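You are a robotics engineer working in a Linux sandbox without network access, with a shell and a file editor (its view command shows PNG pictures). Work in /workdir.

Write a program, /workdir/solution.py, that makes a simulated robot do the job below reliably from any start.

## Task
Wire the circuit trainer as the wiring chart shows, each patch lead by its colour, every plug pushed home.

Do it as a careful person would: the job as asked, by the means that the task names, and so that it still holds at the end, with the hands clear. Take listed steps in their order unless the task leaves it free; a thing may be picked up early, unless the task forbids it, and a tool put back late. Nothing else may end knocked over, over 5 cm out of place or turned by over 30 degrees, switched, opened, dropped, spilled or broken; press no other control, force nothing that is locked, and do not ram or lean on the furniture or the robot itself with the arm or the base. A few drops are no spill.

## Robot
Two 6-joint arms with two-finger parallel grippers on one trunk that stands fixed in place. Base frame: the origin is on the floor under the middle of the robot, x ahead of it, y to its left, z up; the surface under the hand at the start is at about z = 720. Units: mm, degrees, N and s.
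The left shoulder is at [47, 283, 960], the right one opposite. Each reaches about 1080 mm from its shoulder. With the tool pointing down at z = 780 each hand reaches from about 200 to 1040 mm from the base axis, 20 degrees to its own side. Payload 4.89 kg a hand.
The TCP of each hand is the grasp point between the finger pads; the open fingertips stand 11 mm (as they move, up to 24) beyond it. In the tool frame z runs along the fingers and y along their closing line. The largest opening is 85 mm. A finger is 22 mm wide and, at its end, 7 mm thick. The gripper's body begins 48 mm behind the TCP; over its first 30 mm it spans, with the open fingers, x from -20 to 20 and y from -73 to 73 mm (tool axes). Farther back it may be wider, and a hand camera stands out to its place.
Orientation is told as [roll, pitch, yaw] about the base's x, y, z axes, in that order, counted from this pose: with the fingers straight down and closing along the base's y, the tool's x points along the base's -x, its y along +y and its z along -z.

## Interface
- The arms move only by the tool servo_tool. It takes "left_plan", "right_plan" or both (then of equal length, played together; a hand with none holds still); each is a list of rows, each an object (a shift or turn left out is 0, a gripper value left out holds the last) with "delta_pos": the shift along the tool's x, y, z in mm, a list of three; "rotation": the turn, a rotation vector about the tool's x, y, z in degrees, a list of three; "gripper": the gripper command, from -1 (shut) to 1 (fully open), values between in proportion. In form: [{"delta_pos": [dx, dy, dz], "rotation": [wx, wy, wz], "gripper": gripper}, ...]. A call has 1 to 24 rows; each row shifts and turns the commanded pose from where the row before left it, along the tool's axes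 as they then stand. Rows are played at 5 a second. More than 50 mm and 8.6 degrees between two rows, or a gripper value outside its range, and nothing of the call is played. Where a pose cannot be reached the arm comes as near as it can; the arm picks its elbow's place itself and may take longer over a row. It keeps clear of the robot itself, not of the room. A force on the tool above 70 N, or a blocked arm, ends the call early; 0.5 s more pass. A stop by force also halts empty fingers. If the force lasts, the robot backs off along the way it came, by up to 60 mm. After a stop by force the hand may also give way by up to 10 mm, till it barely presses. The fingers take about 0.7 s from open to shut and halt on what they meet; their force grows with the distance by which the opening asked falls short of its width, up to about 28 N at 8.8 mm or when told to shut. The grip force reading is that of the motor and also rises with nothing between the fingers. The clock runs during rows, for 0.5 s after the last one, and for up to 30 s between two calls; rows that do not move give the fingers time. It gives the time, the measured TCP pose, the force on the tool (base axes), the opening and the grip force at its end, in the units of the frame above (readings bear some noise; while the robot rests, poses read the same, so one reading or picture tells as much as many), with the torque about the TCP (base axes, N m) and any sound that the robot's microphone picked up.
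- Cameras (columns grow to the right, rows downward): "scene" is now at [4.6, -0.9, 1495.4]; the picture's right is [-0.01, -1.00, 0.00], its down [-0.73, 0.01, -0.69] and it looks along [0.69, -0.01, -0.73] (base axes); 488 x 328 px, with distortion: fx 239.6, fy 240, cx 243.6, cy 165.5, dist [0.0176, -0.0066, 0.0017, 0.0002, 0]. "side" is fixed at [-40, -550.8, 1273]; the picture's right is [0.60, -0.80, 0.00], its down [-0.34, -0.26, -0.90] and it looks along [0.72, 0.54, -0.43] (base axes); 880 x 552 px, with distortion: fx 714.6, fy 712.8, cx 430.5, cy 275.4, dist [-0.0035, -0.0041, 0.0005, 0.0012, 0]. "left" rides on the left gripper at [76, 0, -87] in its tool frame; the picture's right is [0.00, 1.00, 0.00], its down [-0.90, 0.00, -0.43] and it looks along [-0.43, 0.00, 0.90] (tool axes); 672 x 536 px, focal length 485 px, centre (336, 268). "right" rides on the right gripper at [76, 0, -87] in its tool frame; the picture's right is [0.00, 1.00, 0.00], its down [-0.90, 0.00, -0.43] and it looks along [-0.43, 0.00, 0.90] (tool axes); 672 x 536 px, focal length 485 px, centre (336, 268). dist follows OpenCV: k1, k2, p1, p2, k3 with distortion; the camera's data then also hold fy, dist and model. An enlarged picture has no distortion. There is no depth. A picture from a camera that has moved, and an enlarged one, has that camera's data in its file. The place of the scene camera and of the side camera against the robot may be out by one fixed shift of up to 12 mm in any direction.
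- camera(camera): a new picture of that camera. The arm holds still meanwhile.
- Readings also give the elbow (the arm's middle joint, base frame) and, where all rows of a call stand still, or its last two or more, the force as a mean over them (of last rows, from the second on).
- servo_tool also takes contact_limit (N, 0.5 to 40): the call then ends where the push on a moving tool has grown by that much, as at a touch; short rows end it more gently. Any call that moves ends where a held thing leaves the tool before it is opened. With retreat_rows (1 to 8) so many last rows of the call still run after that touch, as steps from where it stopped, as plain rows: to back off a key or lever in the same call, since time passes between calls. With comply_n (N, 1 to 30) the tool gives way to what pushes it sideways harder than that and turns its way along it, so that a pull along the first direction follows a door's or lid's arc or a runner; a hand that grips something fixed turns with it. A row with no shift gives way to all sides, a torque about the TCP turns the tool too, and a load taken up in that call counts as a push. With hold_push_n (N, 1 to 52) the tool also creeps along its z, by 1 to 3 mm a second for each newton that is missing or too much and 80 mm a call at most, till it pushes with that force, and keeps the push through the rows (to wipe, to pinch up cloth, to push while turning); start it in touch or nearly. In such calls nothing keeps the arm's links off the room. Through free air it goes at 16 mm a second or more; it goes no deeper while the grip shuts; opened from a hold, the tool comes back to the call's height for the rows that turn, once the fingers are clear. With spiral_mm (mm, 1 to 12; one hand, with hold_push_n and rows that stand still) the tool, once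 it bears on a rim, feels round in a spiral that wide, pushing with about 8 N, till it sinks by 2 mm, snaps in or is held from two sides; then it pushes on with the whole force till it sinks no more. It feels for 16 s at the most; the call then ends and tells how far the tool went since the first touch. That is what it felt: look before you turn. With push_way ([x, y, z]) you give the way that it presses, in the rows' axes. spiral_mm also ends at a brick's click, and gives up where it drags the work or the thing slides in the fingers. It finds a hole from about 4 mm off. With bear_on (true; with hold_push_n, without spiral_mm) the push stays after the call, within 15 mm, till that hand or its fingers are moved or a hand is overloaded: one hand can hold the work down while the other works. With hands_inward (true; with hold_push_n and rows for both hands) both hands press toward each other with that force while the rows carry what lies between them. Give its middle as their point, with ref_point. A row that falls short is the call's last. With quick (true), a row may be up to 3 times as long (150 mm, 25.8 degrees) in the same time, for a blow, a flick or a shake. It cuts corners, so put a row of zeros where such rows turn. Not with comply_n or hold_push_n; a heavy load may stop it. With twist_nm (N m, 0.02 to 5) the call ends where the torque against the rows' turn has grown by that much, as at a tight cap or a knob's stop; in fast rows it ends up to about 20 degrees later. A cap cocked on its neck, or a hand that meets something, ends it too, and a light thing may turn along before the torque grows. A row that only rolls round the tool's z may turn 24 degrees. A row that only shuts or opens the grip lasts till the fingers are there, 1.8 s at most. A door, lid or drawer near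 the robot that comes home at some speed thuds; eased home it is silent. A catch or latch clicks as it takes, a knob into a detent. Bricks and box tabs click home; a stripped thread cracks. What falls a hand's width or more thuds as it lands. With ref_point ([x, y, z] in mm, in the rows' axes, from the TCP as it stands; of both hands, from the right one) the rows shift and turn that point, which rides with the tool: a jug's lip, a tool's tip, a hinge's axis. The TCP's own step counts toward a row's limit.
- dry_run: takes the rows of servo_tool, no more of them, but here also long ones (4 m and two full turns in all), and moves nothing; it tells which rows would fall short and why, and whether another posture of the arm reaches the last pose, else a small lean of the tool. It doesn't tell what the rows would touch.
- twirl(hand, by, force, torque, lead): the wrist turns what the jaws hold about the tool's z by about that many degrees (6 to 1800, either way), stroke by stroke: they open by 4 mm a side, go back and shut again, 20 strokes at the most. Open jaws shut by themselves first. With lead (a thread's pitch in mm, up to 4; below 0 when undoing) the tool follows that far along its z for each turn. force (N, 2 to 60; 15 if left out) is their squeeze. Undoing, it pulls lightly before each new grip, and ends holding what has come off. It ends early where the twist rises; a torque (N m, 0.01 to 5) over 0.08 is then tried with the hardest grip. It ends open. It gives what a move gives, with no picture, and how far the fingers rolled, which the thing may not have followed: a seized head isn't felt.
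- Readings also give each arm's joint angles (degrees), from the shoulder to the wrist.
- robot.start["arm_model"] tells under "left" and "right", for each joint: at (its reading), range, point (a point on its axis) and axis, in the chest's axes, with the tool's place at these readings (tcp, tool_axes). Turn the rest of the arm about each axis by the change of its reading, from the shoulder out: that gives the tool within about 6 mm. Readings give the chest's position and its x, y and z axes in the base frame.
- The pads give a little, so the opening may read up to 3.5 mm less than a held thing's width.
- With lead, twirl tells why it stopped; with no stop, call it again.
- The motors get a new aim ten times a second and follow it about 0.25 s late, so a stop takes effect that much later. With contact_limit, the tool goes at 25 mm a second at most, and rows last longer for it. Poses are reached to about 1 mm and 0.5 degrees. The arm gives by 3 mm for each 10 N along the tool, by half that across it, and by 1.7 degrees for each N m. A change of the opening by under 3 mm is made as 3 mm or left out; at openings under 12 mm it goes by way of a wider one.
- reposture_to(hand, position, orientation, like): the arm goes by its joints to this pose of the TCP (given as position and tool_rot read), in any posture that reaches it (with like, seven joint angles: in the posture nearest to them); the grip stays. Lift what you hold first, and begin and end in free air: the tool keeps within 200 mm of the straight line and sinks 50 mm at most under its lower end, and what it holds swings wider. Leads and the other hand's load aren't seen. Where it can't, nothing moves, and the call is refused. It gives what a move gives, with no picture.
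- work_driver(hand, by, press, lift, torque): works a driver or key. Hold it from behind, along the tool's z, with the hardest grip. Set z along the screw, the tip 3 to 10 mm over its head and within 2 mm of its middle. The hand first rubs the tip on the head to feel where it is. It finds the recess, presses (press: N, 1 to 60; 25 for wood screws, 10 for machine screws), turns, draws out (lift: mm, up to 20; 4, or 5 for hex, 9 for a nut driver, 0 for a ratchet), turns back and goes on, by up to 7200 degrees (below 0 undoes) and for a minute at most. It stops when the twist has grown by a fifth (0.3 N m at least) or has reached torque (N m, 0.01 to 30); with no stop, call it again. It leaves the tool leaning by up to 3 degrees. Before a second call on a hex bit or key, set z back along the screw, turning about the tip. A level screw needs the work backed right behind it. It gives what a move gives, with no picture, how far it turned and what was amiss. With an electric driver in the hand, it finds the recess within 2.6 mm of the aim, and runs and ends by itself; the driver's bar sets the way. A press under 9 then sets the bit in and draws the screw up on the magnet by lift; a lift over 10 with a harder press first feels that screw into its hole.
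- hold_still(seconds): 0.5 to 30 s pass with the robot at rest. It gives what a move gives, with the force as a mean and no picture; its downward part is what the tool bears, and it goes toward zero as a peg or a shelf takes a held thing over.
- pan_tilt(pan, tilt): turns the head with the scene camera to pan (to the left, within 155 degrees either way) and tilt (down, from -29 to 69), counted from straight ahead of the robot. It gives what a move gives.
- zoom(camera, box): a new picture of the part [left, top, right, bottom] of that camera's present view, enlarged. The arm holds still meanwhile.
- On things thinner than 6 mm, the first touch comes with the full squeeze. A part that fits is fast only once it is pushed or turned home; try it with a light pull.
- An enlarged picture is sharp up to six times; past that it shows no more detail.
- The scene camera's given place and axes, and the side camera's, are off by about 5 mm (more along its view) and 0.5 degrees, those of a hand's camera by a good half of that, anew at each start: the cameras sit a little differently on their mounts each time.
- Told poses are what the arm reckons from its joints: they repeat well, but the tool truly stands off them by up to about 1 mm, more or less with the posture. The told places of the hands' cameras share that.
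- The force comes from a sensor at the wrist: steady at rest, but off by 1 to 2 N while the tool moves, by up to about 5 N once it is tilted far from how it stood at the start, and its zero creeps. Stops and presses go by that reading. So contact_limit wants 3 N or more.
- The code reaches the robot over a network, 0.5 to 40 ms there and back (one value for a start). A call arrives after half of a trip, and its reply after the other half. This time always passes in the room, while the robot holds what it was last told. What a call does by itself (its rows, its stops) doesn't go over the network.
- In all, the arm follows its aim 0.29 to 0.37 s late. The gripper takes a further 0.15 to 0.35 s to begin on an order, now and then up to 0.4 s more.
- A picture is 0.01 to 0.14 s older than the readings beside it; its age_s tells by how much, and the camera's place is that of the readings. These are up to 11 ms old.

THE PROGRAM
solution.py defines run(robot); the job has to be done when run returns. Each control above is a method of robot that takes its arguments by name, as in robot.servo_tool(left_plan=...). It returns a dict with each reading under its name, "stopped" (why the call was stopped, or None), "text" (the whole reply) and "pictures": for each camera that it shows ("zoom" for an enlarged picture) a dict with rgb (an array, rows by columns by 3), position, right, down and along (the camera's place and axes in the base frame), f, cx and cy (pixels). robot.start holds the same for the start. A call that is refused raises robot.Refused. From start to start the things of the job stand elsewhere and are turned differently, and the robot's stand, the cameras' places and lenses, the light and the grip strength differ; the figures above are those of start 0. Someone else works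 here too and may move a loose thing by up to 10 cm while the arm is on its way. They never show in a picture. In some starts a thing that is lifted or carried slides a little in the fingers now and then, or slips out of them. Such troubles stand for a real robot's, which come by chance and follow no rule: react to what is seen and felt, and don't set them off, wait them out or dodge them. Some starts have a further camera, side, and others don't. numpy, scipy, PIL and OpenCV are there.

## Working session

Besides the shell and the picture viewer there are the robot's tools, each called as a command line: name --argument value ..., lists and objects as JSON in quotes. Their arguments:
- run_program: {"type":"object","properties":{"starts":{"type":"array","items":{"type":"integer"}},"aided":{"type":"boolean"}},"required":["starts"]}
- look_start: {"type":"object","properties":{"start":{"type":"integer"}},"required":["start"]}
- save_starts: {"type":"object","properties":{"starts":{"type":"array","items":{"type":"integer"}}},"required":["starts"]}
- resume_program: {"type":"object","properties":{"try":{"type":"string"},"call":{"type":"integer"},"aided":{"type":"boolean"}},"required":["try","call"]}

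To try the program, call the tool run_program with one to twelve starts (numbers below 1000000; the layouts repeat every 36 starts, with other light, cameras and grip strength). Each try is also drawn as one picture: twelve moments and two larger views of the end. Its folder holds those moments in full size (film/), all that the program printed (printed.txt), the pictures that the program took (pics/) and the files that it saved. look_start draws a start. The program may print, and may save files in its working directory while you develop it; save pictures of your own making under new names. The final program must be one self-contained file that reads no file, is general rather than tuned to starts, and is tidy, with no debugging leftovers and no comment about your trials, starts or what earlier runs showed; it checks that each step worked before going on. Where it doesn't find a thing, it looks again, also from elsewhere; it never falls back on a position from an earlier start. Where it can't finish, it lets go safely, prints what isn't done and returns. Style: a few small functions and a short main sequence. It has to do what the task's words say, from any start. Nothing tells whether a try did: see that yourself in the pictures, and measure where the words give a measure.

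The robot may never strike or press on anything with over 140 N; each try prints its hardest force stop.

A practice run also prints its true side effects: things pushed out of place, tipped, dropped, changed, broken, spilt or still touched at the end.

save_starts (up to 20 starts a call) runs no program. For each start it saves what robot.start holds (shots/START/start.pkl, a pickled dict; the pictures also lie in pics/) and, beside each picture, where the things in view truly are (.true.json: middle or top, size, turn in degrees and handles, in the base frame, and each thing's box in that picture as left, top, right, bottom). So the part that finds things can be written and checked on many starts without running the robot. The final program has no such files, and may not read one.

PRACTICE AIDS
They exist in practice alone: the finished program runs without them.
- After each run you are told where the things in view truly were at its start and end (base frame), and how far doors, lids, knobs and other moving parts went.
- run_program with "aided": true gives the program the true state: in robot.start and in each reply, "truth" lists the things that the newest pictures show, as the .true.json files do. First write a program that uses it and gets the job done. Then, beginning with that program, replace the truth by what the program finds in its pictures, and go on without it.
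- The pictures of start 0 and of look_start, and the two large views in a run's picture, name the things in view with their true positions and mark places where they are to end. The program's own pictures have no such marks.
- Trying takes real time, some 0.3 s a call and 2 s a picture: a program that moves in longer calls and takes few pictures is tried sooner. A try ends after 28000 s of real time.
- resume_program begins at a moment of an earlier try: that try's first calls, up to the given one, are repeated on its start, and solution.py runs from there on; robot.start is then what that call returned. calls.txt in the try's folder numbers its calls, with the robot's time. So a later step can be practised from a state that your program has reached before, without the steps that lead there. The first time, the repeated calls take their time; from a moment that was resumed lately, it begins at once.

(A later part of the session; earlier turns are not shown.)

```bash
cd /workdir && cat src/a_*.py src/b_*.py src/c_*.py
```

```text
"""Wires the circuit trainer as its wiring chart shows.

The hand cameras are calibrated on the trainer's sockets and the chart is read. Then, plug by
plug: find it from several views, take it so that it can be stood upright, set its pin into
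the socket and press it home from above. A plug that lies too awkwardly for that is first
drawn into the open by its cord. Lengths are in mm, angles in degrees, forces in N.
"""
from collections import Counter, namedtuple
from functools import lru_cache
from itertools import combinations, product

import cv2
import numpy as np
from scipy import ndimage
from scipy.optimize import least_squares
from scipy.sparse.csgraph import dijkstra
from scipy.spatial import ConvexHull, cKDTree
from scipy.spatial.transform import Rotation

UP = np.array([0.0, 0.0, 1.0])
SIDE = {"left": 1, "right": -1}

# The kit's frame: origin in the middle of the panel's face, x towards the devices, y to the left.
# The trainer stands loose on its board; the panel's frame, which is the kit's at first, slides with it.
TERMINALS = ("L", "95", "97", "13", "A1", "N", "96", "98", "14", "A2")
TERMINAL_INKS = ("red", "black", "black", "green", "yellow", "blue", "black", "black", "green", "yellow")
SOCKETS = np.array([[x, y, 0.0] for x in (-18, -62) for y in (125, 55, 5, -60, -125)])
SOCKET_RADIUS = 8.5
TABLE_Z, PANEL_HEIGHT, BOARD_Z = 720.0, 53.0, -44.0
BOARD_BOXES = np.array([
    [[-900, -1200, -90], [900, 1200, -PANEL_HEIGHT]],  # table
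    [[-220, -370, -90], [110, 370, BOARD_Z]],          # board
    [[40, 175, -90], [70, 355, -26]],                  # racks
    [[40, -355, -90], [70, -175, -26]]])
TRAINER_BOXES = np.array([
    [[-90, -160, -90], [90, 160, 0]],        # case
    [[21, 8, -9], [80, 59, 53]],             # relay
    [[21, -151, -9], [82, -99, 53]],         # contactor
    [[37, 112, -9], [63, 138, 17]],          # lamp
    [[34, -76, -9], [66, -42, 18]]], float)  # start button
SURROUNDINGS = np.array([
    [[125, -1200, 600], [900, 1200, 1200]],          # wall shelves
    [[415, -1200, -90], [900, 1200, 1200]]], float)  # wall

# The chart's frame: origin in the middle of the card's lower edge, x into the card, z up along it.
CHART_RINGS = np.array([[0.0, y, z] for z in (194, 105) for y in (151, 62, -3, -85, -168)])
CHART_BOX = np.array([[-3.0, -213, -10], [40, 213, 305]])
CHART_LEAN = 30.0
COLOURS = ("red", "black", "yellow", "blue")

# A plug, measured from the middle of its body along its axis; the cord leaves sideways by a boot.
PLUG_RADIUS, PLUG_HALF, PIN_LENGTH = 6.5, 17.0, 14.0
BOOT_AT, BOOT_END, CORD_LENGTH = 7.0, 17.0, 350.0

# The hand, in the tool's frame.
PAD_HALF, PAD_END = 11.0, 24.4
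CAMERA_AT = np.array([76.0, 0.0, -87.0])
CAMERA_AXES = np.array([[0.0, -0.9033, -0.429], [1.0, 0.0, 0.0], [0.0, -0.429, 0.9033]])
TOOL_DOWN = np.diag([-1.0, 1.0, -1.0])
GUARD = 12.0          # the push at which a careful move stops
CARRY_HEIGHT = 115.0  # of the hand over the panel
CLEAR_HEIGHT = 180.0  # at which the fingers are above all cords

# Where a survey looks from: the camera's lean towards the robot and towards its own side.
VIEWPOINTS = ((27, 0), (6, 25), (-13, 0), (6, -25), (0, 0), (30, -28), (30, 28), (42, 0), (15, 12), (15, -12))
FURTHER_VIEWPOINTS = ((30, 28), (0, 0), (-18, 22), (30, -28), (-18, -22), (0, 40), (42, 0), (0, -40), (-28, 0))


class Trouble(Exception):
    """A step did not work."""


class NoWay(Trouble):
    """A hand cannot get to where it is wanted."""


class Lost(Trouble):
    """None of a lead's loose plugs can be found and reached."""


# ---------------------------------------------------------------- geometry

def unit(v):
    v = np.asarray(v, float)
    return v / np.maximum(np.linalg.norm(v, axis=-1, keepdims=True), 1e-9)


def dot(a, b):
    return np.sum(a * b, axis=-1)


def norm(v):
    return np.linalg.norm(v, axis=-1)


def between(a, b):
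    return np.degrees(np.arctan2(norm(np.cross(a, b)), dot(a, b)))


def wrap(angle):
    return (angle + 180.0) % 360.0 - 180.0


def turn(vector):
    return Rotation.from_rotvec(vector, degrees=True).as_matrix()


def spin(angle):
    return turn(np.multiply.outer(angle, UP))


def square_to(v, axis):
    return unit(v - axis * dot(v, axis)[..., None])


def swing(a, b, most=180.0):
    """The shortest turn that takes direction a to direction b, or only so much of it."""
    return turn(unit(np.cross(a, b)) * np.minimum(between(a, b), most)[..., None])


def around(axis, count):
    """Evenly spread directions square to an axis."""
    first = square_to(np.eye(3)[np.argmin(np.abs(axis))], axis)
    angle = np.linspace(0, 2 * np.pi, count, endpoint=False)[:, None]
    return first * np.cos(angle) + np.cross(axis, first) * np.sin(angle)


def grid(*ranges):
    return np.stack(np.meshgrid(*ranges, indexing="ij"), -1).reshape(-1, len(ranges))


def box_distance(points, box):
    over = np.abs(points - box.mean(0).astype(points.dtype)) - ((box[1] - box[0]) / 2).astype(points.dtype)
    x, y, z = np.moveaxis(over, -1, 0)
    outside = np.sqrt(np.maximum(x, 0) ** 2 + np.maximum(y, 0) ** 2 + np.maximum(z, 0) ** 2)
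    return outside + np.minimum(np.maximum(np.maximum(x, y), z), 0)


class Pose(namedtuple("Pose", "p R")):
    """A place and its axes, or a stack of them."""

    def world(self, points):
        return self.p[..., None, :] + np.asarray(points, float) @ np.swapaxes(self.R, -1, -2)

    def point(self, point):
        return self.p + self.R @ np.asarray(point, float)

    def local(self, points):
        return (points - self.p[..., None, :]) @ self.R

    def shifted(self, by):
        return Pose(self.p + by, self.R)

    def back(self, by):
        return Pose(self.p - by * self.R[..., 2], self.R)

    def pick(self, index):
        return Pose(self.p[index], self.R[index])


def stack(poses):
    return Pose(np.concatenate([pose.p.reshape(-1, 3) for pose in poses]),
                np.concatenate([pose.R.reshape(-1, 3, 3) for pose in poses]))


def stretch(start, goal, step, laps=0):
    """Poses on the straight way to a goal; the tool rolls the short way, or by so many laps more."""
    swung = Rotation.from_matrix(swing(start.R[:, 2], goal.R[:, 2])).as_rotvec(degrees=True)
    rest = (turn(swung) @ start.R).T @ goal.R
    roll = np.degrees(np.arctan2(rest[1, 0], rest[0, 0])) + 360 * laps
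    count = int(max(1, np.ceil(norm(goal.p - start.p) / step), np.ceil(np.hypot(norm(swung), roll) / 8)))
    share = np.arange(1, count + 1) / count
    return Pose(start.p + np.outer(share, goal.p - start.p), turn(np.outer(share, swung)) @ start.R @ spin(share * roll))


def halved(path):
    """The poses of a path after its first, and those half-way between them."""
    turns = Rotation.from_matrix(path.R[1:] @ np.swapaxes(path.R[:-1], 1, 2)).as_rotvec(degrees=True)
    return stack([path.pick(slice(1, None)), Pose((path.p[1:] + path.p[:-1]) / 2, turn(turns / 2) @ path.R[:-1])])


def remounted(camera, mount):
    return Pose(camera.point(mount[:3]), camera.R @ turn(mount[3:]))


# ---------------------------------------------------------------- the arm and what it must keep clear of

class Arm:
    """Closed-form kinematics of one arm, in the posture that it starts in."""

    def __init__(self, start, side):
        model, used = start["arm_model"][side], [0, 1, 3, 4, 5, 6]
        chest = np.array(start["chest position"])
        point, axis = np.array(model["point"])[used] + chest, np.array(model["axis"])[used]
        tool = Pose(np.array(model["tcp"]) + chest, np.array(model["tool_axes"]).T)
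        self.base, across = point[0], axis[1]
        self.hand_length = (tool.p - point[4]) @ tool.R[:, 2]
        wrist = tool.point([0, 0, -self.hand_length])
        links = np.array([point[2] - point[1], point[3] - point[2], wrist - point[4]])
        self.upper, self.fore, self.link = norm(np.cross(links, across))
        self.offset = (wrist - self.base) @ across
        self.sign = np.sign([axis[0, 2], 1, axis[2] @ across, axis[3] @ across,
                             axis[4] @ np.cross(across, UP), axis[5] @ tool.R[:, 2]])
        self.range = np.array(model["range"])[used]
        self.zero = np.array(model["at"])[used] - self.sign * self.angles(stack([tool]))[0][0]

    def angles(self, poses):
        tool = poses.R[..., 2]
        wrist = poses.p - self.hand_length * tool
        x, y, _ = (wrist - self.base).T
        heading = np.arctan2(y, x) - np.arcsin(np.clip(self.offset / np.hypot(x, y), -1, 1))
        out = np.stack([np.cos(heading), np.sin(heading), 0 * heading], -1)
        across = np.cross(UP, out)
        link = unit(np.cross(tool, across))
        knuckle = wrist - self.link * link
        u, w = dot(knuckle - self.base, out), knuckle[:, 2] - self.base[2]
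        bend = np.arccos(np.clip((u * u + w * w - self.upper ** 2 - self.fore ** 2) / (2 * self.upper * self.fore), -1, 1))
        lift = np.arctan2(u, w) - np.arctan2(self.fore * np.sin(bend), self.upper + self.fore * np.cos(bend))
        nod = np.arctan2(dot(link, out), link[:, 2]) - lift - bend
        sway = -np.arccos(np.clip(dot(tool, across), -1, 1))
        roll = np.arctan2(dot(link, poses.R[..., 1]), -dot(link, poses.R[..., 0]))
        spine = [wrist + 110 * tool, wrist + 55 * tool, wrist, wrist + 15 * link, knuckle,
                 knuckle - self.offset / 2 * across, knuckle - self.offset * across]
        return np.degrees(np.stack([heading, lift, bend, nod, sway, roll], -1)), np.stack(spine, 1)

    def solve(self, poses):
        """Joint angles, their least margin to a limit or a singular posture, and points along the wrist."""
        angles, spine = self.angles(poses)
        middle = self.range.mean(1)
        joints = middle + wrap(self.zero + self.sign * angles - middle)
        to_limit = np.minimum(joints - self.range[:, 0], self.range[:, 1] - joints).min(1)
        to_singular = np.minimum(71 - np.abs(angles[:, 2] - 86), 68 - np.abs(angles[:, 4] + 90))
        return joints, np.minimum(to_limit, to_singular), spine


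def hand_boxes(opening):
    """The hand as boxes in the tool's frame, each with the spacing at which it is probed."""
    gap = opening / 2
    end = PAD_END - 57 + np.sqrt(57 ** 2 - (gap - 6.5) ** 2)
    half = [([-PAD_HALF, gap, end - 14], [PAD_HALF, gap + 7, end], 4),
            ([-PAD_HALF, gap, end - 38], [PAD_HALF, gap + 7, end - 14], 12),
            ([-8, gap + 7, end - 38], [8, gap + 13, end - 6], 6),
            ([-15, gap, end - 70], [15, gap + 33, end - 40], 17),
            ([-21, 0, -95], [21, 64 + gap / 3, -52], 25)]
    mirrored = [([a[0], -b[1], a[2]], [b[0], -a[1], b[2]], spacing) for a, b, spacing in half]
    body = [([-58, -19, -130], [100, 19, -80], 25), ([-34, -38, -150], [34, 38, -92], 30)]
    return [(np.array([a, b], float), spacing) for a, b, spacing in half + mirrored + body]


@lru_cache
def hand_points(opening):
    points = []
    for box, spacing in hand_boxes(opening):
        filled = grid(*[np.linspace(a, b, int(np.ceil((b - a) / spacing)) + 1) for a, b in box.T])
        points.append(filled[box_distance(filled, box) > -0.01])
    return np.concatenate(points)


def hand_distance(poses, opening, points):
    """For each pose and each point, how near the hand comes to the point."""
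    local = poses.local(points).astype(np.float32)
    return np.min([box_distance(local, box) for box, _ in hand_boxes(opening)], 0)


class Room:
    """Where the kit, its panel and the chart stand, what is printed on the panel and which sockets hold a plug."""

    def __init__(self, kit, chart):
        self.kit, self.chart, self.prints, self.plugged = kit, chart, {}, set()
        self.slid = Pose(np.zeros(3), np.eye(3))

    @property
    def panel(self):
        return Pose(self.kit.point(self.slid.p), self.kit.R @ self.slid.R)

    def socket(self, name):
        return self.panel.point(SOCKETS[TERMINALS.index(name)])

    def kit_distance(self, points, fixed=BOARD_BOXES, loose=TRAINER_BOXES):
        """How far points are from these boxes of the kit and of the trainer."""
        on_kit, on_panel = (frame.local(points).astype(np.float32) for frame in (self.kit, self.panel))
        return np.min([box_distance(on_kit, box) for box in fixed] + [box_distance(on_panel, box) for box in loose], 0)

    def ground(self, point):
        """The place on the kit's surface at a point's x and y."""
        column = np.array([[point[0], point[1], z] for z in np.arange(TABLE_Z - 5, TABLE_Z + 130, 0.5)])
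        return column[np.argmax(self.kit_distance(column) > 0)]

    def lies_flat(self, point):
        """Whether a cord seen at this point lies on the table, the board or the panel."""
        return point[2] - 7 < self.ground(point)[2] < self.kit.p[2] + 1

    def chart_distance(self, points):
        return box_distance(self.chart.local(points), CHART_BOX)

    def distance(self, points):
        """How far points are from all that must not be hit, with some play at the sides."""
        plugs = [SOCKETS[TERMINALS.index(name)] + [[-6, -6, 0], [6, 6, 2 * PLUG_HALF]] for name in self.plugged]
        play = np.array([[-0.7, -0.7, 0], [0.7, 0.7, 0]])
        fixed, loose = np.array([*BOARD_BOXES, *SURROUNDINGS]) + play, np.array([*TRAINER_BOXES, *plugs]) + play
        return np.minimum(self.kit_distance(points, fixed, loose), self.chart_distance(points) - 2)

    def clearance(self, arm, poses, probes, play=4.0):
        """For each pose, the gap between these things and the arm with its probes; far below 0 where the joints lack play."""
        _, margin, spine = arm.solve(poses)
        wrist = np.minimum(self.distance(spine) - [45, 48, 65, 65, 70, 60, 70], norm(spine[..., :2]) - 240).min(1)
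        gap = np.where(margin > play, wrist, margin - 200)
        gap[gap > 0] = np.minimum(gap[gap > 0], self.distance(poses.pick(gap > 0).world(probes)).min(1))
        return gap


class Hand:
    """Moves one hand and takes its pictures."""

    def __init__(self, robot, side):
        self.robot, self.side, self.arm = robot, side, Arm(robot.start, side)
        self.reply, self.opening, self.load = robot.start, 85.0, np.zeros((0, 3))
        self.mount, self.white, self.kit = np.zeros(6), np.ones(3), None
        self.aim, self.rest = self.pose, Pose(np.array([400.0, 520.0 * SIDE[side], 1060.0]), TOOL_DOWN)

    @property
    def pose(self):
        turned = Rotation.from_euler("xyz", self.reply[self.side + "_tool_rot"], degrees=True).as_matrix()
        return Pose(np.array(self.reply[self.side + "_position"], float), turned @ TOOL_DOWN)

    @property
    def force(self):
        return np.array(self.reply[self.side + "_force"], float)

    @property
    def width(self):
        return self.reply[self.side + "_width"]

    @property
    def holds(self):
        return len(self.load) > 0 and self.width > 0.6

    @property
    def probes(self):
        """Points on the hand and on what it holds, in the tool's frame."""
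        return np.concatenate([hand_points(max(self.opening, 13.0)), self.load])
< truncated lines 342-377 >
...t, or as far as the arm has room and its joints have play; tells whether it was held back."""
        path = stretch(self.aim, self.aim.shifted((height - self.aim.p[2]) * UP), 10)
        free = np.cumprod(room.clearance(self.arm, path, CAMERA_AT[None], 3) > 0) > 0
        return bool(height > self.aim.p[2] + 1 and free.any() and self.follow(path.pick(free), contact_limit=limit))

    def withdraw(self, room):
        """Lifts the empty hand above all cords, so that it drags none along; it opens a little to shed one that holds it back."""
        for limit in (4, 4, GUARD):
            if self.rise(room, room.kit.p[2] + CLEAR_HEIGHT, limit):
                self.grip(min(self.opening + 16, 85.0))

    def get_free(self, room):
        """Moves the hand a little way out of a place from which no clear way starts."""
        shifts = 60 * unit(grid([-1, 0, 1], [-1, 0, 1], [0, 1]))
        poses = stack([self.aim.shifted(shift) for shift in shifts] + [stretch(self.aim, self.rest, 60).pick(0)])
        if room.clearance(self.arm, stack([self.aim]), self.probes, 2)[0] < 3:
            self.move(poses.pick(np.argmax(room.clearance(self.arm, poses, self.probes))), step=10, contact_limit=GUARD)

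    def grip(self, opening):
        self.load = self.load[:0]
        if opening != self.opening:
            self.opening = opening
            self.play([{"gripper": opening / 42.5 - 1}])

    def route(self, room, goal, start=None, above=0.0, probes=None):
        """A clear path to the goal, or None: straight, or up, across (at least that high) and down."""
        start, probes = start or self.aim, self.probes if probes is None else probes
        at_start, at_goal = room.clearance(self.arm, stack([start, goal]), probes, 0)
        if at_start < -100 or at_goal < 0:
            return None
        margin = np.clip(min(at_start, at_goal) - 1, 0, 10)
        for lift, laps in product((0, 40, 100, 200), (0, 1, -1)):
            top = max(start.p[2], goal.p[2], above) + lift
            a, b = (pose.shifted(UP * (top - pose.p[2]) * (lift + above > 0)) for pose in (start, goal))
            legs = [stretch(start, a, 45), stretch(a, b, 45, laps), stretch(b, goal, 45)]
            path = stack([leg for leg, needed in zip(legs, (norm(a.p - start.p), 1, norm(b.p - goal.p))) if needed])
            if np.abs(np.diff(self.arm.solve(stack([start, path]))[0], axis=0)).max() < 40:
                if room.clearance(self.arm, halved(stack([start, path])), probes, 1).min() > margin:
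                    return path
        return None

    def way(self, room, goals, above=0.0):
        """A path to the first of these poses that the hand can get to."""
        for goal in goals:
            path = self.route(room, goal, above=above)
            if path and self.reaches(path):
                return path
        raise NoWay("there is no clear way for the %s hand" % self.side)

    def go(self, path, **options):
        """Follows a path and comes to rest in free air."""
        stopped = self.follow(path, rest=2, **options)
        self.aim = self.pose
        if stopped or norm(self.aim.p - path.p[-1]) > 15:
            raise Trouble("the %s hand did not arrive (%s)" % (self.side, stopped or "out of reach"))

    def tow(self, path, pull):
        """Follows a path in short pieces, so that a slight pull is told from what tilting does to the force reading."""
        for first in range(0, len(path.p), 4):
            piece = path.pick(slice(first, first + 4))
            self.go(piece, contact_limit=pull + 0.11 * between(piece.R[-1, 2], self.aim.R[2]))

    def park(self, room):
        if norm(self.aim.p - self.rest.p) > 15:
            self.go(self.way(room, [self.rest]))

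    def picture(self):
        return View(self.robot.camera(camera=self.side)["pictures"][self.side], self)

    def close_up(self, point, size):
        """An enlarged picture, that many mm wide, of a point in view."""
        camera = remounted(Pose(self.pose.point(CAMERA_AT), self.pose.R @ CAMERA_AXES), self.mount)
        lens, (x, y, z) = self.robot.start["pictures"][self.side], camera.local(point[None])[0]
        half, extent = lens["f"] * size / z / 2, np.array(lens["rgb"].shape[1::-1])
        middle = np.clip(lens["f"] * np.array([x, y]) / z + [lens["cx"], lens["cy"]], half, extent - half)
        box = np.r_[middle - half, middle + half].round().astype(int).tolist()
        return View(self.robot.zoom(camera=self.side, box=box)["pictures"]["zoom"], self)

    def look(self, room, target, lean, distance, yaws=(0, -25, 25, -50, 50)):
        """A picture of the target from that far, leaning by (towards the robot, to the left) degrees, or None."""
        along = turn([-lean[1], -lean[0], 0]) @ -UP
        if room.kit_distance(target - np.outer(np.arange(20, 200, 5), along)).min() < 0:
            return None
        extras, yaws = grid([0, -30, 40, 90], yaws).T
        level = spin(yaws * SIDE[self.side]) @ TOOL_DOWN
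        axes = swing(level @ CAMERA_AXES[:, 2], along) @ level
        goals = Pose(target - np.outer(distance + extras, along) - axes @ CAMERA_AT, axes)
        try:
            self.go(self.way(room, map(goals.pick, np.flatnonzero(room.clearance(self.arm, goals, self.probes) > 25))))
        except NoWay:
            return None
        return self.picture()

    def survey(self, room, target, distance, count=4, viewpoints=VIEWPOINTS):
        """Pictures of a place from several sides."""
        if self.opening < 85:
            self.withdraw(room)
            self.grip(85.0)
        views, target = [], room.ground(target) + 10 * UP
        for back, aside in viewpoints:
            view = len(views) < count and self.look(room, target, (back, aside * SIDE[self.side]), distance)
            views += [view] if view else []
        return views

# ---------------------------------------------------------------- pictures, the panel and the chart

class View:
    """A picture and the pinhole camera that took it."""

    def __init__(self, picture, hand=None):
        self.rgb, self.f = np.asarray(picture["rgb"], np.float32), picture["f"]
        self.centre = np.array([picture["cx"], picture["cy"]]) - 0.5
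        self.told = Pose(np.array(picture["position"]), np.stack([picture[k] for k in ("right", "down", "along")], 1))
        self.side, self.white, self.opening = (hand.side, hand.white, hand.width) if hand else (None, np.ones(3), None)
        self.camera, self.maps = remounted(self.told, hand.mount) if hand else self.told, {}

    @property
    def tool(self):
        axes = self.told.R @ CAMERA_AXES.T
        return Pose(self.told.p - axes @ CAMERA_AT, axes)

    def project(self, points):
        local = (points - self.camera.p) @ self.camera.R
        return self.f * local[..., :2] / np.maximum(local[..., 2:], 1) + self.centre

    def scale(self, points):
        """Pixels to the mm at these points."""
        return self.f / np.maximum((points - self.camera.p) @ self.camera.R[:, 2], 1)

    def sample(self, image, points, outside=0.0, order=1):
        pixels = self.project(points)
        return ndimage.map_coordinates(image, [pixels[..., 1], pixels[..., 0]], order=order, cval=outside)


def inks(rgb, window):
    """How much each pixel looks like each printing ink, judged against the white near it."""
    size = (int(window) | 1,) * 2
    white = cv2.blur(cv2.dilate(cv2.blur(rgb, (3, 3)), np.ones(size, np.uint8)), size)
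    r, g, b = np.moveaxis(rgb / (white + 5), -1, 0)
    found = {"red": (r - np.maximum(g, b)) / 0.45, "blue": (b - np.maximum(r, g)) / 0.2,
             "green": (g - np.maximum(r, b)) / 0.15, "yellow": np.minimum((g - b) / 0.35, (r - b) / 0.45)}
    found["black"] = (0.85 - np.maximum(np.maximum(r, g), b)) / 0.4 - np.maximum(found["blue"], 0)
    return {ink: np.clip(amount, 0, 1) for ink, amount in found.items()}


def standing_at(places, height, lean=0.0):
    """Poses from rows of x, y and yaw."""
    places = np.asarray(places, float)
    return Pose(np.concatenate([places[..., :2], np.full_like(places[..., :1], height)], -1),
                spin(places[..., 2]) @ turn([0, lean, 0]))


def find_marks(view, marks, height, lean, middle, reach):
    """The x, y and yaw at which the ten coloured terminal marks best fit the picture, and how well."""
    scale = view.scale(standing_at(middle, height, lean).point(marks.mean(0)))
    maps, best, quality = inks(view.rgb, 36 * scale), np.array(middle, float), 0.0
    weights = np.array([0.4 if ink == "black" else 1.0 for ink in TERMINAL_INKS])
    for span, step in ((reach, (7, 7, 3)), ((12, 12, 5), (1, 1, 0.5))):
        places = best + grid(*[np.arange(-s, s + 0.1, d) for s, d in zip(span, step)])
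        points = standing_at(places, height, lean).world(marks)
        spots = {ink: cv2.GaussianBlur(m, (0, 0), 6 * scale) - cv2.GaussianBlur(m, (0, 0), 16 * scale) for ink, m in maps.items()}
        found = np.stack([view.sample(spots[ink], points[:, i]) for i, ink in enumerate(TERMINAL_INKS)], 1)
        score = np.sqrt(np.clip(found, 0, 0.5)) @ weights / weights.sum()
        best, quality = places[np.argmax(score)], score.max()
    return best, quality


def socket_centre(view, guess):
    """Where the rim of a socket's disc puts its centre on the panel, or None if too little of it shows."""
    dimmest, rays, centre = view.rgb.min(2), around(UP, 48), guess.copy()
    for span in (4.5, 3.0, 1.5):
        radii = SOCKET_RADIUS + np.arange(-span, span, 0.1)
        profile = view.sample(dimmest, centre + rays[:, None] * radii[:, None], np.nan)
        rise = np.nan_to_num(profile[:, 8:] - profile[:, :-8])
        peak = np.maximum(rise - rise.max(1, keepdims=True) / 2, 0)
        seen = rise.max(1) > 8
        if seen.sum() < 26:
            return None
        rim = (peak[seen] @ radii[4:-4]) / peak[seen].sum(1)
        fit = least_squares(lambda x: rim - rays[seen, :2] @ x[:2] - x[2], [0, 0, SOCKET_RADIUS], loss="cauchy", f_scale=0.3)
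        centre[:2] += fit.x[:2]
    return centre if np.sum(np.abs(fit.fun) < 0.35) >= 26 and abs(fit.x[2] - SOCKET_RADIUS) < 0.9 else None


def seen_sockets(view, kit):
    centres = [socket_centre(view, guess) for guess in kit.world(SOCKETS)]
    return [(index, centre) for index, centre in enumerate(centres) if centre is not None]


def place_of(pose):
    return np.array([pose.p[0], pose.p[1], np.degrees(np.arctan2(-pose.R[0, 1], pose.R[1, 1]))])


def find_panel(view, kit, reach=(35, 35, 6)):
    """The kit's exact pose in a hand's picture and the sockets that show it, or None."""
    place, quality = find_marks(view, SOCKETS, kit.p[2], 0, place_of(kit), reach)
    seen = seen_sockets(view, standing_at(place, kit.p[2]))
    if len(seen) < 4:
        return None
    index, centres = (np.array(column) for column in zip(*seen))
    fit = least_squares(lambda x: (standing_at(x, kit.p[2]).world(SOCKETS[index]) - centres).ravel(), place, loss="soft_l1")
    return standing_at(fit.x, kit.p[2]), index, view.project(centres)


def calibrate(hand, room):
    """Finds how the hand's camera truly sits, what white looks like to it, and the kit's pose."""
    side, sightings = SIDE[hand.side], []
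    for lean, distance, yaw in (((20, 0), 330, 0), ((45, 0), 250, 0), ((25, 30 * side), 250, -50),
                                ((5, 10 * side), 230, -100), ((15, -20 * side), 280, 40), ((20, 0), 260, 0)):
        view = hand.look(room, room.kit.point(SOCKETS.mean(0)), lean, distance, yaws=(yaw, 0.7 * yaw))
        found = view and find_panel(view, room.kit)
        if found:
            room.kit = found[0]
            sightings.append((view, found[1], found[2]))

    def misfit(x):
        sockets = standing_at(x[6:9], x[9]).world(SOCKETS)
        for view, _, _ in sightings:
            view.camera = remounted(view.told, x[:6])
        return np.concatenate([(view.project(sockets[index]) - pixels).ravel() for view, index, pixels in sightings])

    if len(sightings) < 4:
        raise Trouble("the panel was not seen well enough")
    fit = least_squares(misfit, np.r_[hand.mount, place_of(room.kit), room.kit.p[2]], loss="soft_l1")
    if np.percentile(np.abs(fit.fun), 85) > 1.5:
        raise Trouble("the views of the panel disagree")
    hand.mount = fit.x[:6]
    hand.kit = room.kit = standing_at(fit.x[6:9], fit.x[9])
    view, face = sightings[0][0], room.kit.world(grid(np.arange(-80, 0, 5), np.arange(-150, 150, 5), [0]))
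    white = np.array([np.median(view.sample(view.rgb[..., c], face)) for c in range(3)])
    hand.white = white / white.mean()


def find_room(robot):
    """The kit and the chart, roughly, as the head camera shows them."""
    for pan, tilt in ((None, None), (0, 44), (15, 44), (-15, 44), (0, 32)):
        if pan is not None:
            robot.pan_tilt(pan=pan, tilt=tilt)
        view = View(robot.zoom(camera="scene", box=[122, 40, 366, 204])["pictures"]["zoom"])
        kit, kit_quality = find_marks(view, SOCKETS, TABLE_Z + PANEL_HEIGHT, 0, (620, 0, 0), (280, 320, 24))
        chart, chart_quality = find_marks(view, CHART_RINGS, TABLE_Z, CHART_LEAN, kit + (200, 0, 0), (150, 280, 36))
        if min(kit_quality, chart_quality) > 0.45:
            return Room(standing_at(kit, TABLE_Z + PANEL_HEIGHT), standing_at(chart, TABLE_Z, CHART_LEAN))
    raise Trouble("the trainer and its chart were not found")


def drawn_wire(view, chart, ink):
    """The two terminals that a line of this ink joins, straight or by a square detour, or None."""
    best, ends = 20, None
    for (first, a), (second, b) in combinations(zip(TERMINALS, CHART_RINGS), 2):
        for detour in np.r_[0, -60:-20:3, 21:61:3] if a[2] == b[2] else [0]:
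            corners = [a, a + detour * UP, b + detour * UP, b]
            line = np.concatenate([np.linspace(p, q, int(norm(q - p) / 2)) for p, q in zip(corners, corners[1:])])
            inked = view.sample(ink, chart.world(line[norm(line[:, None] - CHART_RINGS).min(1) > 12])) > 0.4
            score = 2 * inked.sum() - 10 * (~inked).sum()
            if score > best:
                best, ends = score, (first, second)
    return ends


def read_chart(hand, room):
    """The pair of terminals for each colour; also settles where the chart stands."""
    for lean in ((48, 10), (40, -15), (55, 25), (35, 0)):
        view = hand.look(room, room.chart.point([0, 0, 165]), (lean[0], lean[1] * SIDE[hand.side]), 480)
        if view is None:
            continue
        place, quality = find_marks(view, CHART_RINGS, TABLE_Z, CHART_LEAN, place_of(room.chart), (49, 49, 9))
        if quality > 0.5:
            room.chart = standing_at(place, TABLE_Z, CHART_LEAN)
            maps = inks(view.rgb, 36 * view.scale(room.chart.point([0, 0, 150])))
            wiring = {colour: drawn_wire(view, room.chart, cv2.dilate(maps[colour], None)) for colour in COLOURS}
            if all(wiring.values()) and len(set(sum(wiring.values(), ()))) == 2 * len(COLOURS):
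                return wiring
    raise Trouble("the chart could not be read")
```

```bash
cd /workdir && sed -n 28,72p src/b_hand.py; cat src/d_*.py
```

```text
    @property
    def probes(self):
        """Points on the hand and on what it holds, in the tool's frame."""
        return np.concatenate([hand_points(max(self.opening, 13.0)), self.load])

    def play(self, rows, **options):
        """Plays rows; tells why they were stopped, or None."""
        for first in range(0, len(rows), 24):
            self.reply = self.robot.servo_tool(**{self.side + "_plan": rows[first:first + 24]}, **options)
            if self.reply["stopped"]:
                self.aim = self.pose
                return self.reply["stopped"]
        return None

    def rows(self, path):
        before = stack([self.aim, path.pick(slice(-1))])
        shifts = np.einsum("nji,nj->ni", before.R, path.p - before.p)
        turns = Rotation.from_matrix(np.swapaxes(before.R, 1, 2) @ path.R).as_rotvec(degrees=True)
        return [{"delta_pos": shift.tolist(), "rotation": rotation.tolist()} for shift, rotation in zip(shifts, turns)]

    def reaches(self, path):
        """Whether the robot, which also keeps clear of itself, could follow a path."""
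        rows = self.rows(path.pick(np.unique(np.linspace(0, len(path.p) - 1, 24).astype(int))))
        return "every row is in reach" in self.robot.dry_run(**{self.side + "_plan": rows})["text"]

    def follow(self, path, rest=0, **options):
        path = stack([stretch(self.aim, path.pick(0), 48), path.pick(slice(1, None))])
        rows, self.aim = self.rows(path), path.pick(-1)
        return self.play(rows + [{}] * rest, **options)

    def move(self, goal, step=40.0, **options):
        return self.follow(stretch(self.aim, goal, step), **options)

    def carefully(self, goal, step):
        stopped = self.move(goal, step, contact_limit=GUARD)
        if stopped:
            raise Trouble("the %s hand was %s" % (self.side, stopped))

    def rise(self, room, height, limit=GUARD):
        """Lifts the hand to that height, or as far as the arm has room and its joints have play; tells whether it was held back."""
        path = stretch(self.aim, self.aim.shifted((height - self.aim.p[2]) * UP), 10)
        free = np.cumprod(room.clearance(self.arm, path, CAMERA_AT[None], 3) > 0) > 0
        return bool(height > self.aim.p[2] + 1 and free.any() and self.follow(path.pick(free), contact_limit=limit))


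# ---------------------------------------------------------------- finding plugs and cords

class Plug(namedtuple("Plug", "centre pin boot score")):
    """The middle of a plug's body, the directions of its pin and boot, and how well the pictures showed it."""

    @property
    def tip(self):
        return self.centre + (PLUG_HALF + PIN_LENGTH) * self.pin

    @property
    def spine(self):
        return self.centre + np.outer(np.linspace(-11, 11, 6), self.pin)

    @property
    def boot_line(self):
        return self.centre + BOOT_AT * self.pin + np.outer(np.arange(PLUG_RADIUS, BOOT_END + 1, 2), self.boot)

    @property
    def surface(self):
        rims = [self.centre + end * self.pin + PLUG_RADIUS * around(self.pin, 10) for end in (-PLUG_HALF, 0, PLUG_HALF)]
        return np.concatenate(rims + [[self.tip]])

    def within(self, pose):
        return Plug(pose.local(self.centre[None])[0], self.pin @ pose.R, self.boot @ pose.R, self.score)

    def out_of(self, pose):
        return Plug(pose.point(self.centre), pose.R @ self.pin, pose.R @ self.boot, self.score)


def tint(view, colour):
    """A picture that is high where a lead's colour is."""
    if ("tint", colour) not in view.maps:
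        r, g, b = np.moveaxis(cv2.GaussianBlur(view.rgb, (0, 0), 0.7) / view.white.astype(np.float32), -1, 0)
        level = np.maximum(np.maximum(r, g), b) + 12
        view.maps["tint", colour] = {
            "red": lambda: np.minimum(r - 2 * g + b, r - g) / level / 0.6,
            "blue": lambda: (b - np.maximum(r, g)) / level / 0.42,
            "yellow": lambda: np.minimum(2 * g - r - b, r - b - np.maximum(g - r, 0) * 3) / level / 0.5,
            "black": lambda: -np.log(level - 6) / 0.9}[colour]()
    return view.maps["tint", colour]


def likeness(view, colour, scale):
    """0 to 1: how surely each pixel belongs to a lead of that colour."""
    if ("likeness", colour) not in view.maps:
        amount = tint(view, colour)
        if colour == "black":
            disc = cv2.getStructuringElement(cv2.MORPH_ELLIPSE, (int(30 * scale) | 1,) * 2)
            darker = amount - cv2.morphologyEx(cv2.blur(amount, (3, 3)), cv2.MORPH_OPEN, disc)
            r, g, b = np.moveaxis(cv2.GaussianBlur(view.rgb, (0, 0), 1.0) / view.white.astype(np.float32), -1, 0)
            coloured = np.abs(r - b) / (np.maximum(r, b) + 15)
            amount = darker * np.clip((0.42 - coloured) / 0.2, 0, 1)
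        view.maps["likeness", colour] = np.clip((amount - 0.3) / 0.35, 0, 1).astype(np.float32)
    return view.maps["likeness", colour]


def free_depth(view, room):
    """How deep each pixel sees before it meets the kit: 0 on the fingers, below 0 on the trainer's devices."""
    if "depth" not in view.maps:
        height, width = view.rgb.shape[:2]
        rows, columns = np.arange(0.5, height, 2), np.arange(0.5, width, 2)
        pixels = grid(rows, columns)[:, ::-1]
        rays = np.c_[(pixels - view.centre) / view.f, np.ones(len(pixels))] @ view.camera.R.T
        depth = np.full(len(pixels), 2000.0, np.float32)
        for frame, boxes in ((room.kit, BOARD_BOXES), (room.panel, TRAINER_BOXES)):
            origin, inverse = frame.local(view.camera.p[None])[0], (1 / (frame.R.T @ rays.T + 1e-9)).astype(np.float32)
            for box in boxes:
                a, b = (box - origin).astype(np.float32)[:, :, None] * inverse
                enter, leave = np.minimum(a, b).max(0), np.maximum(a, b).min(0)
                depth = np.where((0 < enter) & (enter < np.minimum(leave, np.abs(depth))), -enter if box[1, 2] > 0 else enter, depth)
        depth = cv2.resize(depth.reshape(len(rows), -1), (width, height), interpolation=cv2.INTER_NEAREST)
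        for box, _ in hand_boxes(view.opening)[:4] + hand_boxes(view.opening)[5:9]:
            corners = view.project(view.tool.world(grid(*(box + [[-1.5], [1.5]]).T)))
            cv2.fillConvexPoly(depth, cv2.convexHull(np.clip(corners, -5000, 5000).astype(np.int32)), 0)
        view.maps["depth"] = depth
    return view.maps["depth"]


def visible(view, room, points, plain=True):
    """Which points nothing hides; if plain, only those that are not seen against a device."""
    depth = view.sample(free_depth(view, room), points, order=0)
    return (depth if plain else np.abs(depth)) > view.f / view.scale(points) - 1.5


def outline(view, centre, axis):
    """Points on the outline of a plug's body as this camera sees it, and the outward direction at each."""
    sight = centre - view.camera.p
    depth = square_to(sight, axis)
    across, lean = np.cross(axis, depth), PLUG_RADIUS / max(sight @ depth, 2 * PLUG_RADIUS)
    points, outward = [], []
    for sign in (1, -1):
        rim = sign * across * np.sqrt(1 - lean ** 2) - depth * lean
        along = np.linspace(1.5 - PLUG_HALF, PLUG_HALF - 1.5, 14)[:, None]
        points.append(centre + along * axis + PLUG_RADIUS * rim)
        outward.append(np.tile(rim, (14, 1)))
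        end = centre + sign * PLUG_HALF * axis
        shows = (end - view.camera.p) @ axis * sign < 0
        angle = np.radians(np.linspace(-60, 60, 9))[:, None]
        rims = np.sin(angle) * across + np.cos(angle) * depth * (1 if shows else -1)
        points.append(end + PLUG_RADIUS * rims)
        normals = np.cross(np.cross(axis, rims), points[-1] - view.camera.p)
        outward.append(unit(normals) * np.sign(normals @ axis * sign)[:, None])
    return np.concatenate(points), np.concatenate(outward)


def edge_offsets(view, image, points, outward, span):
    """How far out from each point the picture's value falls most steeply, and by how much it falls."""
    step = 0.5 / view.scale(points.mean(0))
    offsets = np.arange(-span - 3 * step, span + 3.5 * step, step)
    profile = view.sample(image, points[:, None] + outward[:, None] * offsets[:, None], np.nan)
    fall, offsets = np.nan_to_num(profile[:, :-6] - profile[:, 6:]), offsets[3:-3]
    best = np.argmax(fall * (1 - 0.5 * (offsets / span) ** 2), 1)
    strength = fall[np.arange(len(best)), best]
    near = np.abs(np.arange(len(offsets)) - best[:, None]) <= 4
    peak = np.maximum(fall - strength[:, None] / 2, 0) * near + 1e-9
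    return peak @ offsets / peak.sum(1), strength


def fit_body(views, room, colour, centre, axis, spans=(5, 4, 3, 2, 1.5), stiffness=0.02):
    """Fits the body's outline to the edges in all views; gives the centre, the axis and the share that fits.

    The stiffness, a number or a matrix over shifts and turns, holds the fit to its first guess.
    """
    moved, stiffness = np.zeros(6), np.dot(stiffness, np.eye(6))
    for span in spans:
        rows, gaps, weights = [], [], []
        for view in views:
            points, outward = outline(view, centre, axis)
            gap, strength = edge_offsets(view, tint(view, colour), points, outward, span)
            seen = visible(view, room, points + 1.5 * outward, False) | visible(view, room, points + 3 * UP, False)
            rows.append(np.c_[outward, np.cross(points - centre, outward) / PLUG_HALF][seen])
            gaps.append(gap[seen])
            weights.append(np.clip(strength[seen] / 0.3, 0, 1))
        rows, gaps, weights, change = np.concatenate(rows), np.concatenate(gaps), np.concatenate(weights), np.zeros(6)
        for tolerance in (span, span / 2, span / 3, span / 4):
            trust = weights / (1 + ((gaps - rows @ change) / tolerance) ** 2) ** 2
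            change = np.linalg.solve(rows.T @ (rows * trust[:, None]) + stiffness + 0.04 * span * np.eye(6),
                                     rows.T @ (trust * gaps) - stiffness @ moved)
        centre, axis, moved = centre + change[:3], turn(np.degrees(change[3:] / PLUG_HALF)) @ axis, moved + change
    return centre, axis, np.sum(weights * (np.abs(gaps - rows @ change) < 0.7)) / max(len(gaps), min(24 * len(views), 70))


def votes(views, room, images, points):
    """The mean of the pictures over the views that see each point, and how many those are."""
    seen = np.array([visible(view, room, points) for view in views])
    values = np.array([view.sample(image, points) for view, image in zip(views, images)])
    return (values * seen).sum(0) / np.maximum(seen.sum(0), 1), seen.sum(0)


def pin_evidence(views, room, centre, axis):
    """How clearly a thin pin stands out beyond the body in that direction."""
    found, line = [], centre + np.outer(PLUG_HALF + np.arange(2, PIN_LENGTH - 1.5), axis)
    for view in views:
        across = unit(np.cross(axis, centre - view.camera.p))
        strip = line[:, None] + np.outer(np.arange(-3.2, 3.3, 0.4), across)
        rgb = np.log(np.stack([view.sample(view.rgb[..., c], strip, 100) for c in range(3)], -1) + 15)
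        seen = visible(view, room, line) & ~behind_body(view, centre, axis, line)
        if seen.sum() >= 4:
            profile = np.median(rgb[seen], 0)
            inner = profile[5:12, None]
            found.append(np.minimum(norm(inner - profile[:2]).min(1), norm(inner - profile[-2:]).min(1)).max())
    return np.mean(np.minimum(found, 0.8)) / 0.8 if found else 0.3


def behind_body(view, centre, axis, points, margin=0.8):
    """Which points fall on the body in this picture, or within a margin of it."""
    rim, outward = outline(view, centre, axis)
    sides = ConvexHull(view.project(rim + margin * outward)).equations
    return (view.project(points) @ sides[:, :2].T + sides[:, 2]).max(-1) < 0


def boot_evidence(views, room, colour, centre, axis):
    """The likeliest direction of the boot if the pin points that way, and how well it shows."""
    ways = around(axis, 48)
    points = centre + BOOT_AT * axis + ways[:, None] * np.arange(8.5, BOOT_END + 1, 1.5)[:, None]
    total, count = 0.0, 0.0
    for view in views:
        seen = visible(view, room, points) & ~behind_body(view, centre, axis, points)
        image = likeness(view, colour, view.scale(centre))
        total, count = total + (view.sample(image, points) * seen).sum(1), count + seen.sum(1)
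    score = (total + 1.0) / (count + 3.0) * (room.kit_distance(points[:, -1]) > -0.5)
    score = ndimage.gaussian_filter1d(score, 0.8, mode="wrap")
    return ways[np.argmax(score)], score.max()


def settled(room, centre, axis):
    """A body's centre and axis, raised at either end as far as its shadow has sunk it into the board or the table."""
    ends = centre + np.outer([-PLUG_HALF, PLUG_HALF], axis)
    sunk = -room.kit_distance(ends + PLUG_RADIUS * square_to(-UP, axis), BOARD_BOXES[:2], [])
    ends += np.outer(np.clip(sunk, 0, 4.5), UP)
    return ends.mean(0), unit(ends[1] - ends[0])


def orient(views, room, colour, centre, axis, score):
    """Tells the pin's end from the top by the pin and by where the boot sits."""
    choices = []
    for pin in (axis, -axis):
        boot, boot_score = boot_evidence(views, room, colour, centre, pin)
        buried = room.kit_distance(centre[None] + (PLUG_HALF + 9) * pin)[0] < -1.5
        evidence = boot_score + pin_evidence(views, room, centre, pin) - 2 * buried + 6 * (pin[2] < -0.9)
        choices.append((evidence, Plug(centre, pin, boot, score)))
    return max(choices, key=lambda choice: choice[0])[1]


def find_plugs(views, room, colour, middle, reach):
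    """The plugs of one colour that the views show within reach of a place, best first."""
    span, ways = np.arange(-reach, reach, 3.5), unit(grid(*[np.arange(-3, 4)] * 2, np.arange(4)))
    ways = np.unique(ways[norm(ways) > 0].round(3), axis=0)
    points = grid(middle[0] + span, middle[1] + span, room.kit.p[2] + np.arange(-46.5, 63, 3.5))
    cores = []
    for view in views:
        scale = view.scale(middle)
        disc = cv2.getStructuringElement(cv2.MORPH_ELLIPSE, (int(6 * scale) | 1,) * 2)
        cores.append(cv2.erode(cv2.GaussianBlur(likeness(view, colour, scale), (0, 0), 1.2 * scale), disc))
    points = points[np.sum([view.sample(core, points, order=0) > 0.3 for view, core in zip(views, cores)], 0) >= 2]
    points = points[room.distance(points) > 3.5]
    vote, count = votes(views, room, cores, points)
    vote *= np.minimum(count, 3) / 3
    points, vote = points[vote > 0.25], vote[vote > 0.25]
    fits = []
    for _ in range(14):
        if not len(vote) or vote.max() < 0.25:
            break
        seed = points[np.argmax(vote)]
        vote[norm(points - seed) < 11] = 0
        centres = seed + ways[:, None] * np.arange(-12, 13, 3)[:, None]
        lines = centres[:, :, None] + ways[:, None, None] * np.linspace(-13, 13, 7)[:, None]
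        filled = (votes(views, room, cores, lines)[0] * (room.kit_distance(lines.reshape(-1, 3)) > 3).reshape(lines.shape[:-1])).mean(2)
        way, shift = np.unravel_index(np.argmax(filled), filled.shape)
        centre, axis, share = fit_body(views, room, colour, centres[way, shift], ways[way])
        body = Plug(centre, axis, None, 0).spine
        vote[cKDTree(body).query(points)[0] < 9 * (share > 0.5)] = 0
        if room.distance(body).min() > 3:
            fits.append(Plug(centre, axis, None, share * np.sqrt(votes(views, room, cores, body)[0].mean())))
    plugs = []
    for fit in sorted(fits, key=lambda fit: -fit.score):
        if fit.score > 0.15 and all(cKDTree(plug.spine).query(fit.spine)[0].min() > 9 for plug in plugs):
            plugs.append(orient(views, room, colour, *settled(room, fit.centre, fit.pin), fit.score))
    return plugs


def printed_places(views, room):
    """For each lead's colour, the places in the panel's frame where the bare panel looks like it."""
    face, places = grid(np.arange(-90, 90), np.arange(-160, 160), [0]), {}
    for colour in COLOURS:
        images = [likeness(view, colour, view.scale(room.kit.p)) for view in views]
        places[colour] = cKDTree(face[votes(views, room, images, room.panel.world(face))[0] > 0.25])
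    return places


def lead_points(views, room, middle, reach, height, without=(), step=2.5):
    """For each colour, the points round a place that the views agree belong to its lead, leaving out some plugs."""
    span = np.arange(-reach, reach, step)
    points = grid(middle[0] + span, middle[1] + span, np.arange(TABLE_Z + 1.5, middle[2] + height, step))
    masks = []
    for view in views:
        scale = view.scale(middle)
        disc = cv2.getStructuringElement(cv2.MORPH_ELLIPSE, (int(0.6 * step * scale) | 1,) * 2)
        masks.append(sum(cv2.dilate((likeness(view, colour, scale) > 0.5).astype(np.uint8), disc) << bit
                         for bit, colour in enumerate(COLOURS)))
    points = points[np.sum([view.sample(mask, points, order=0) > 0 for view, mask in zip(views, masks)], 0) >= 3]
    points = points[(room.kit_distance(points) > 1) & (room.chart_distance(points) > 6)]
    hits, misses = np.zeros((len(COLOURS), len(points))), np.zeros(len(points))
    for view, mask in zip(views, masks):
        seen, found = visible(view, room, points), view.sample(mask, points, order=0)
        for plug in without:
            seen &= ~covered(view, plug, points)
        rays = points - view.camera.p
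        behind = room.panel.local(view.camera.p + rays * (room.kit.p[2] - view.camera.p[2]) / rays[:, 2:])
        for bit, colour in enumerate(COLOURS):
            hits[bit] += seen & (found >> bit & 1 > 0) & (room.prints[colour].query(behind, distance_upper_bound=3)[0] > 2.5)
        misses += seen & (found == 0)
    return {colour: points[(count >= 3) & (misses == 0)] for colour, count in zip(COLOURS, hits)}


def covered(view, plug, points):
    """Which points fall on a plug's body or boot in this picture."""
    boot = cKDTree(view.project(plug.boot_line)).query(view.project(points))[0] < 4.5 * view.scale(plug.centre)
    return boot | behind_body(view, plug.centre, plug.pin, points, 2.0)


def cord_pieces(points):
    """Places on a cord and its direction at each, as rows of six, from the points that belong to its lead."""
    tree, pieces, left = cKDTree(points), [], np.ones(len(points), bool)
    while left.any():
        seed = points[np.argmax(left)]
        left[tree.query_ball_point(seed, 8)] = False
        middle = points[tree.query_ball_point(seed, 6)].mean(0)
        near = points[tree.query_ball_point(middle, 11)]
        if len(near) > 10:
            spread, axes = np.linalg.eigh(np.cov(near.T))
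            if spread[0] < 4 and spread[2] > max(20, 2.5 * spread[1]):
                pieces.append(np.r_[(middle + near.mean(0)) / 2, axes[:, 2]])
    return np.reshape(pieces, (-1, 6))


def standing_plug(views, room, colour, terminal):
    """How well a lead's colour fills the space over a socket, and the plug that fits best there."""
    centre = room.socket(terminal) + PLUG_HALF * UP
    images = [likeness(view, colour, view.scale(centre)) for view in views]
    filled, count = votes(views, room, images, centre + np.outer(np.arange(0, 15, 2), UP))
    fits = [fit_body(views, room, colour, centre + lift * UP, -UP, (3, 2, 1.5, 1), 0.3) for lift in (0, 5, 10)]
    centre, pin, share = max(fits, key=lambda fit: fit[2])
    return filled.mean() if count.mean() > 1.5 else np.nan, Plug(centre, pin, None, share)
```

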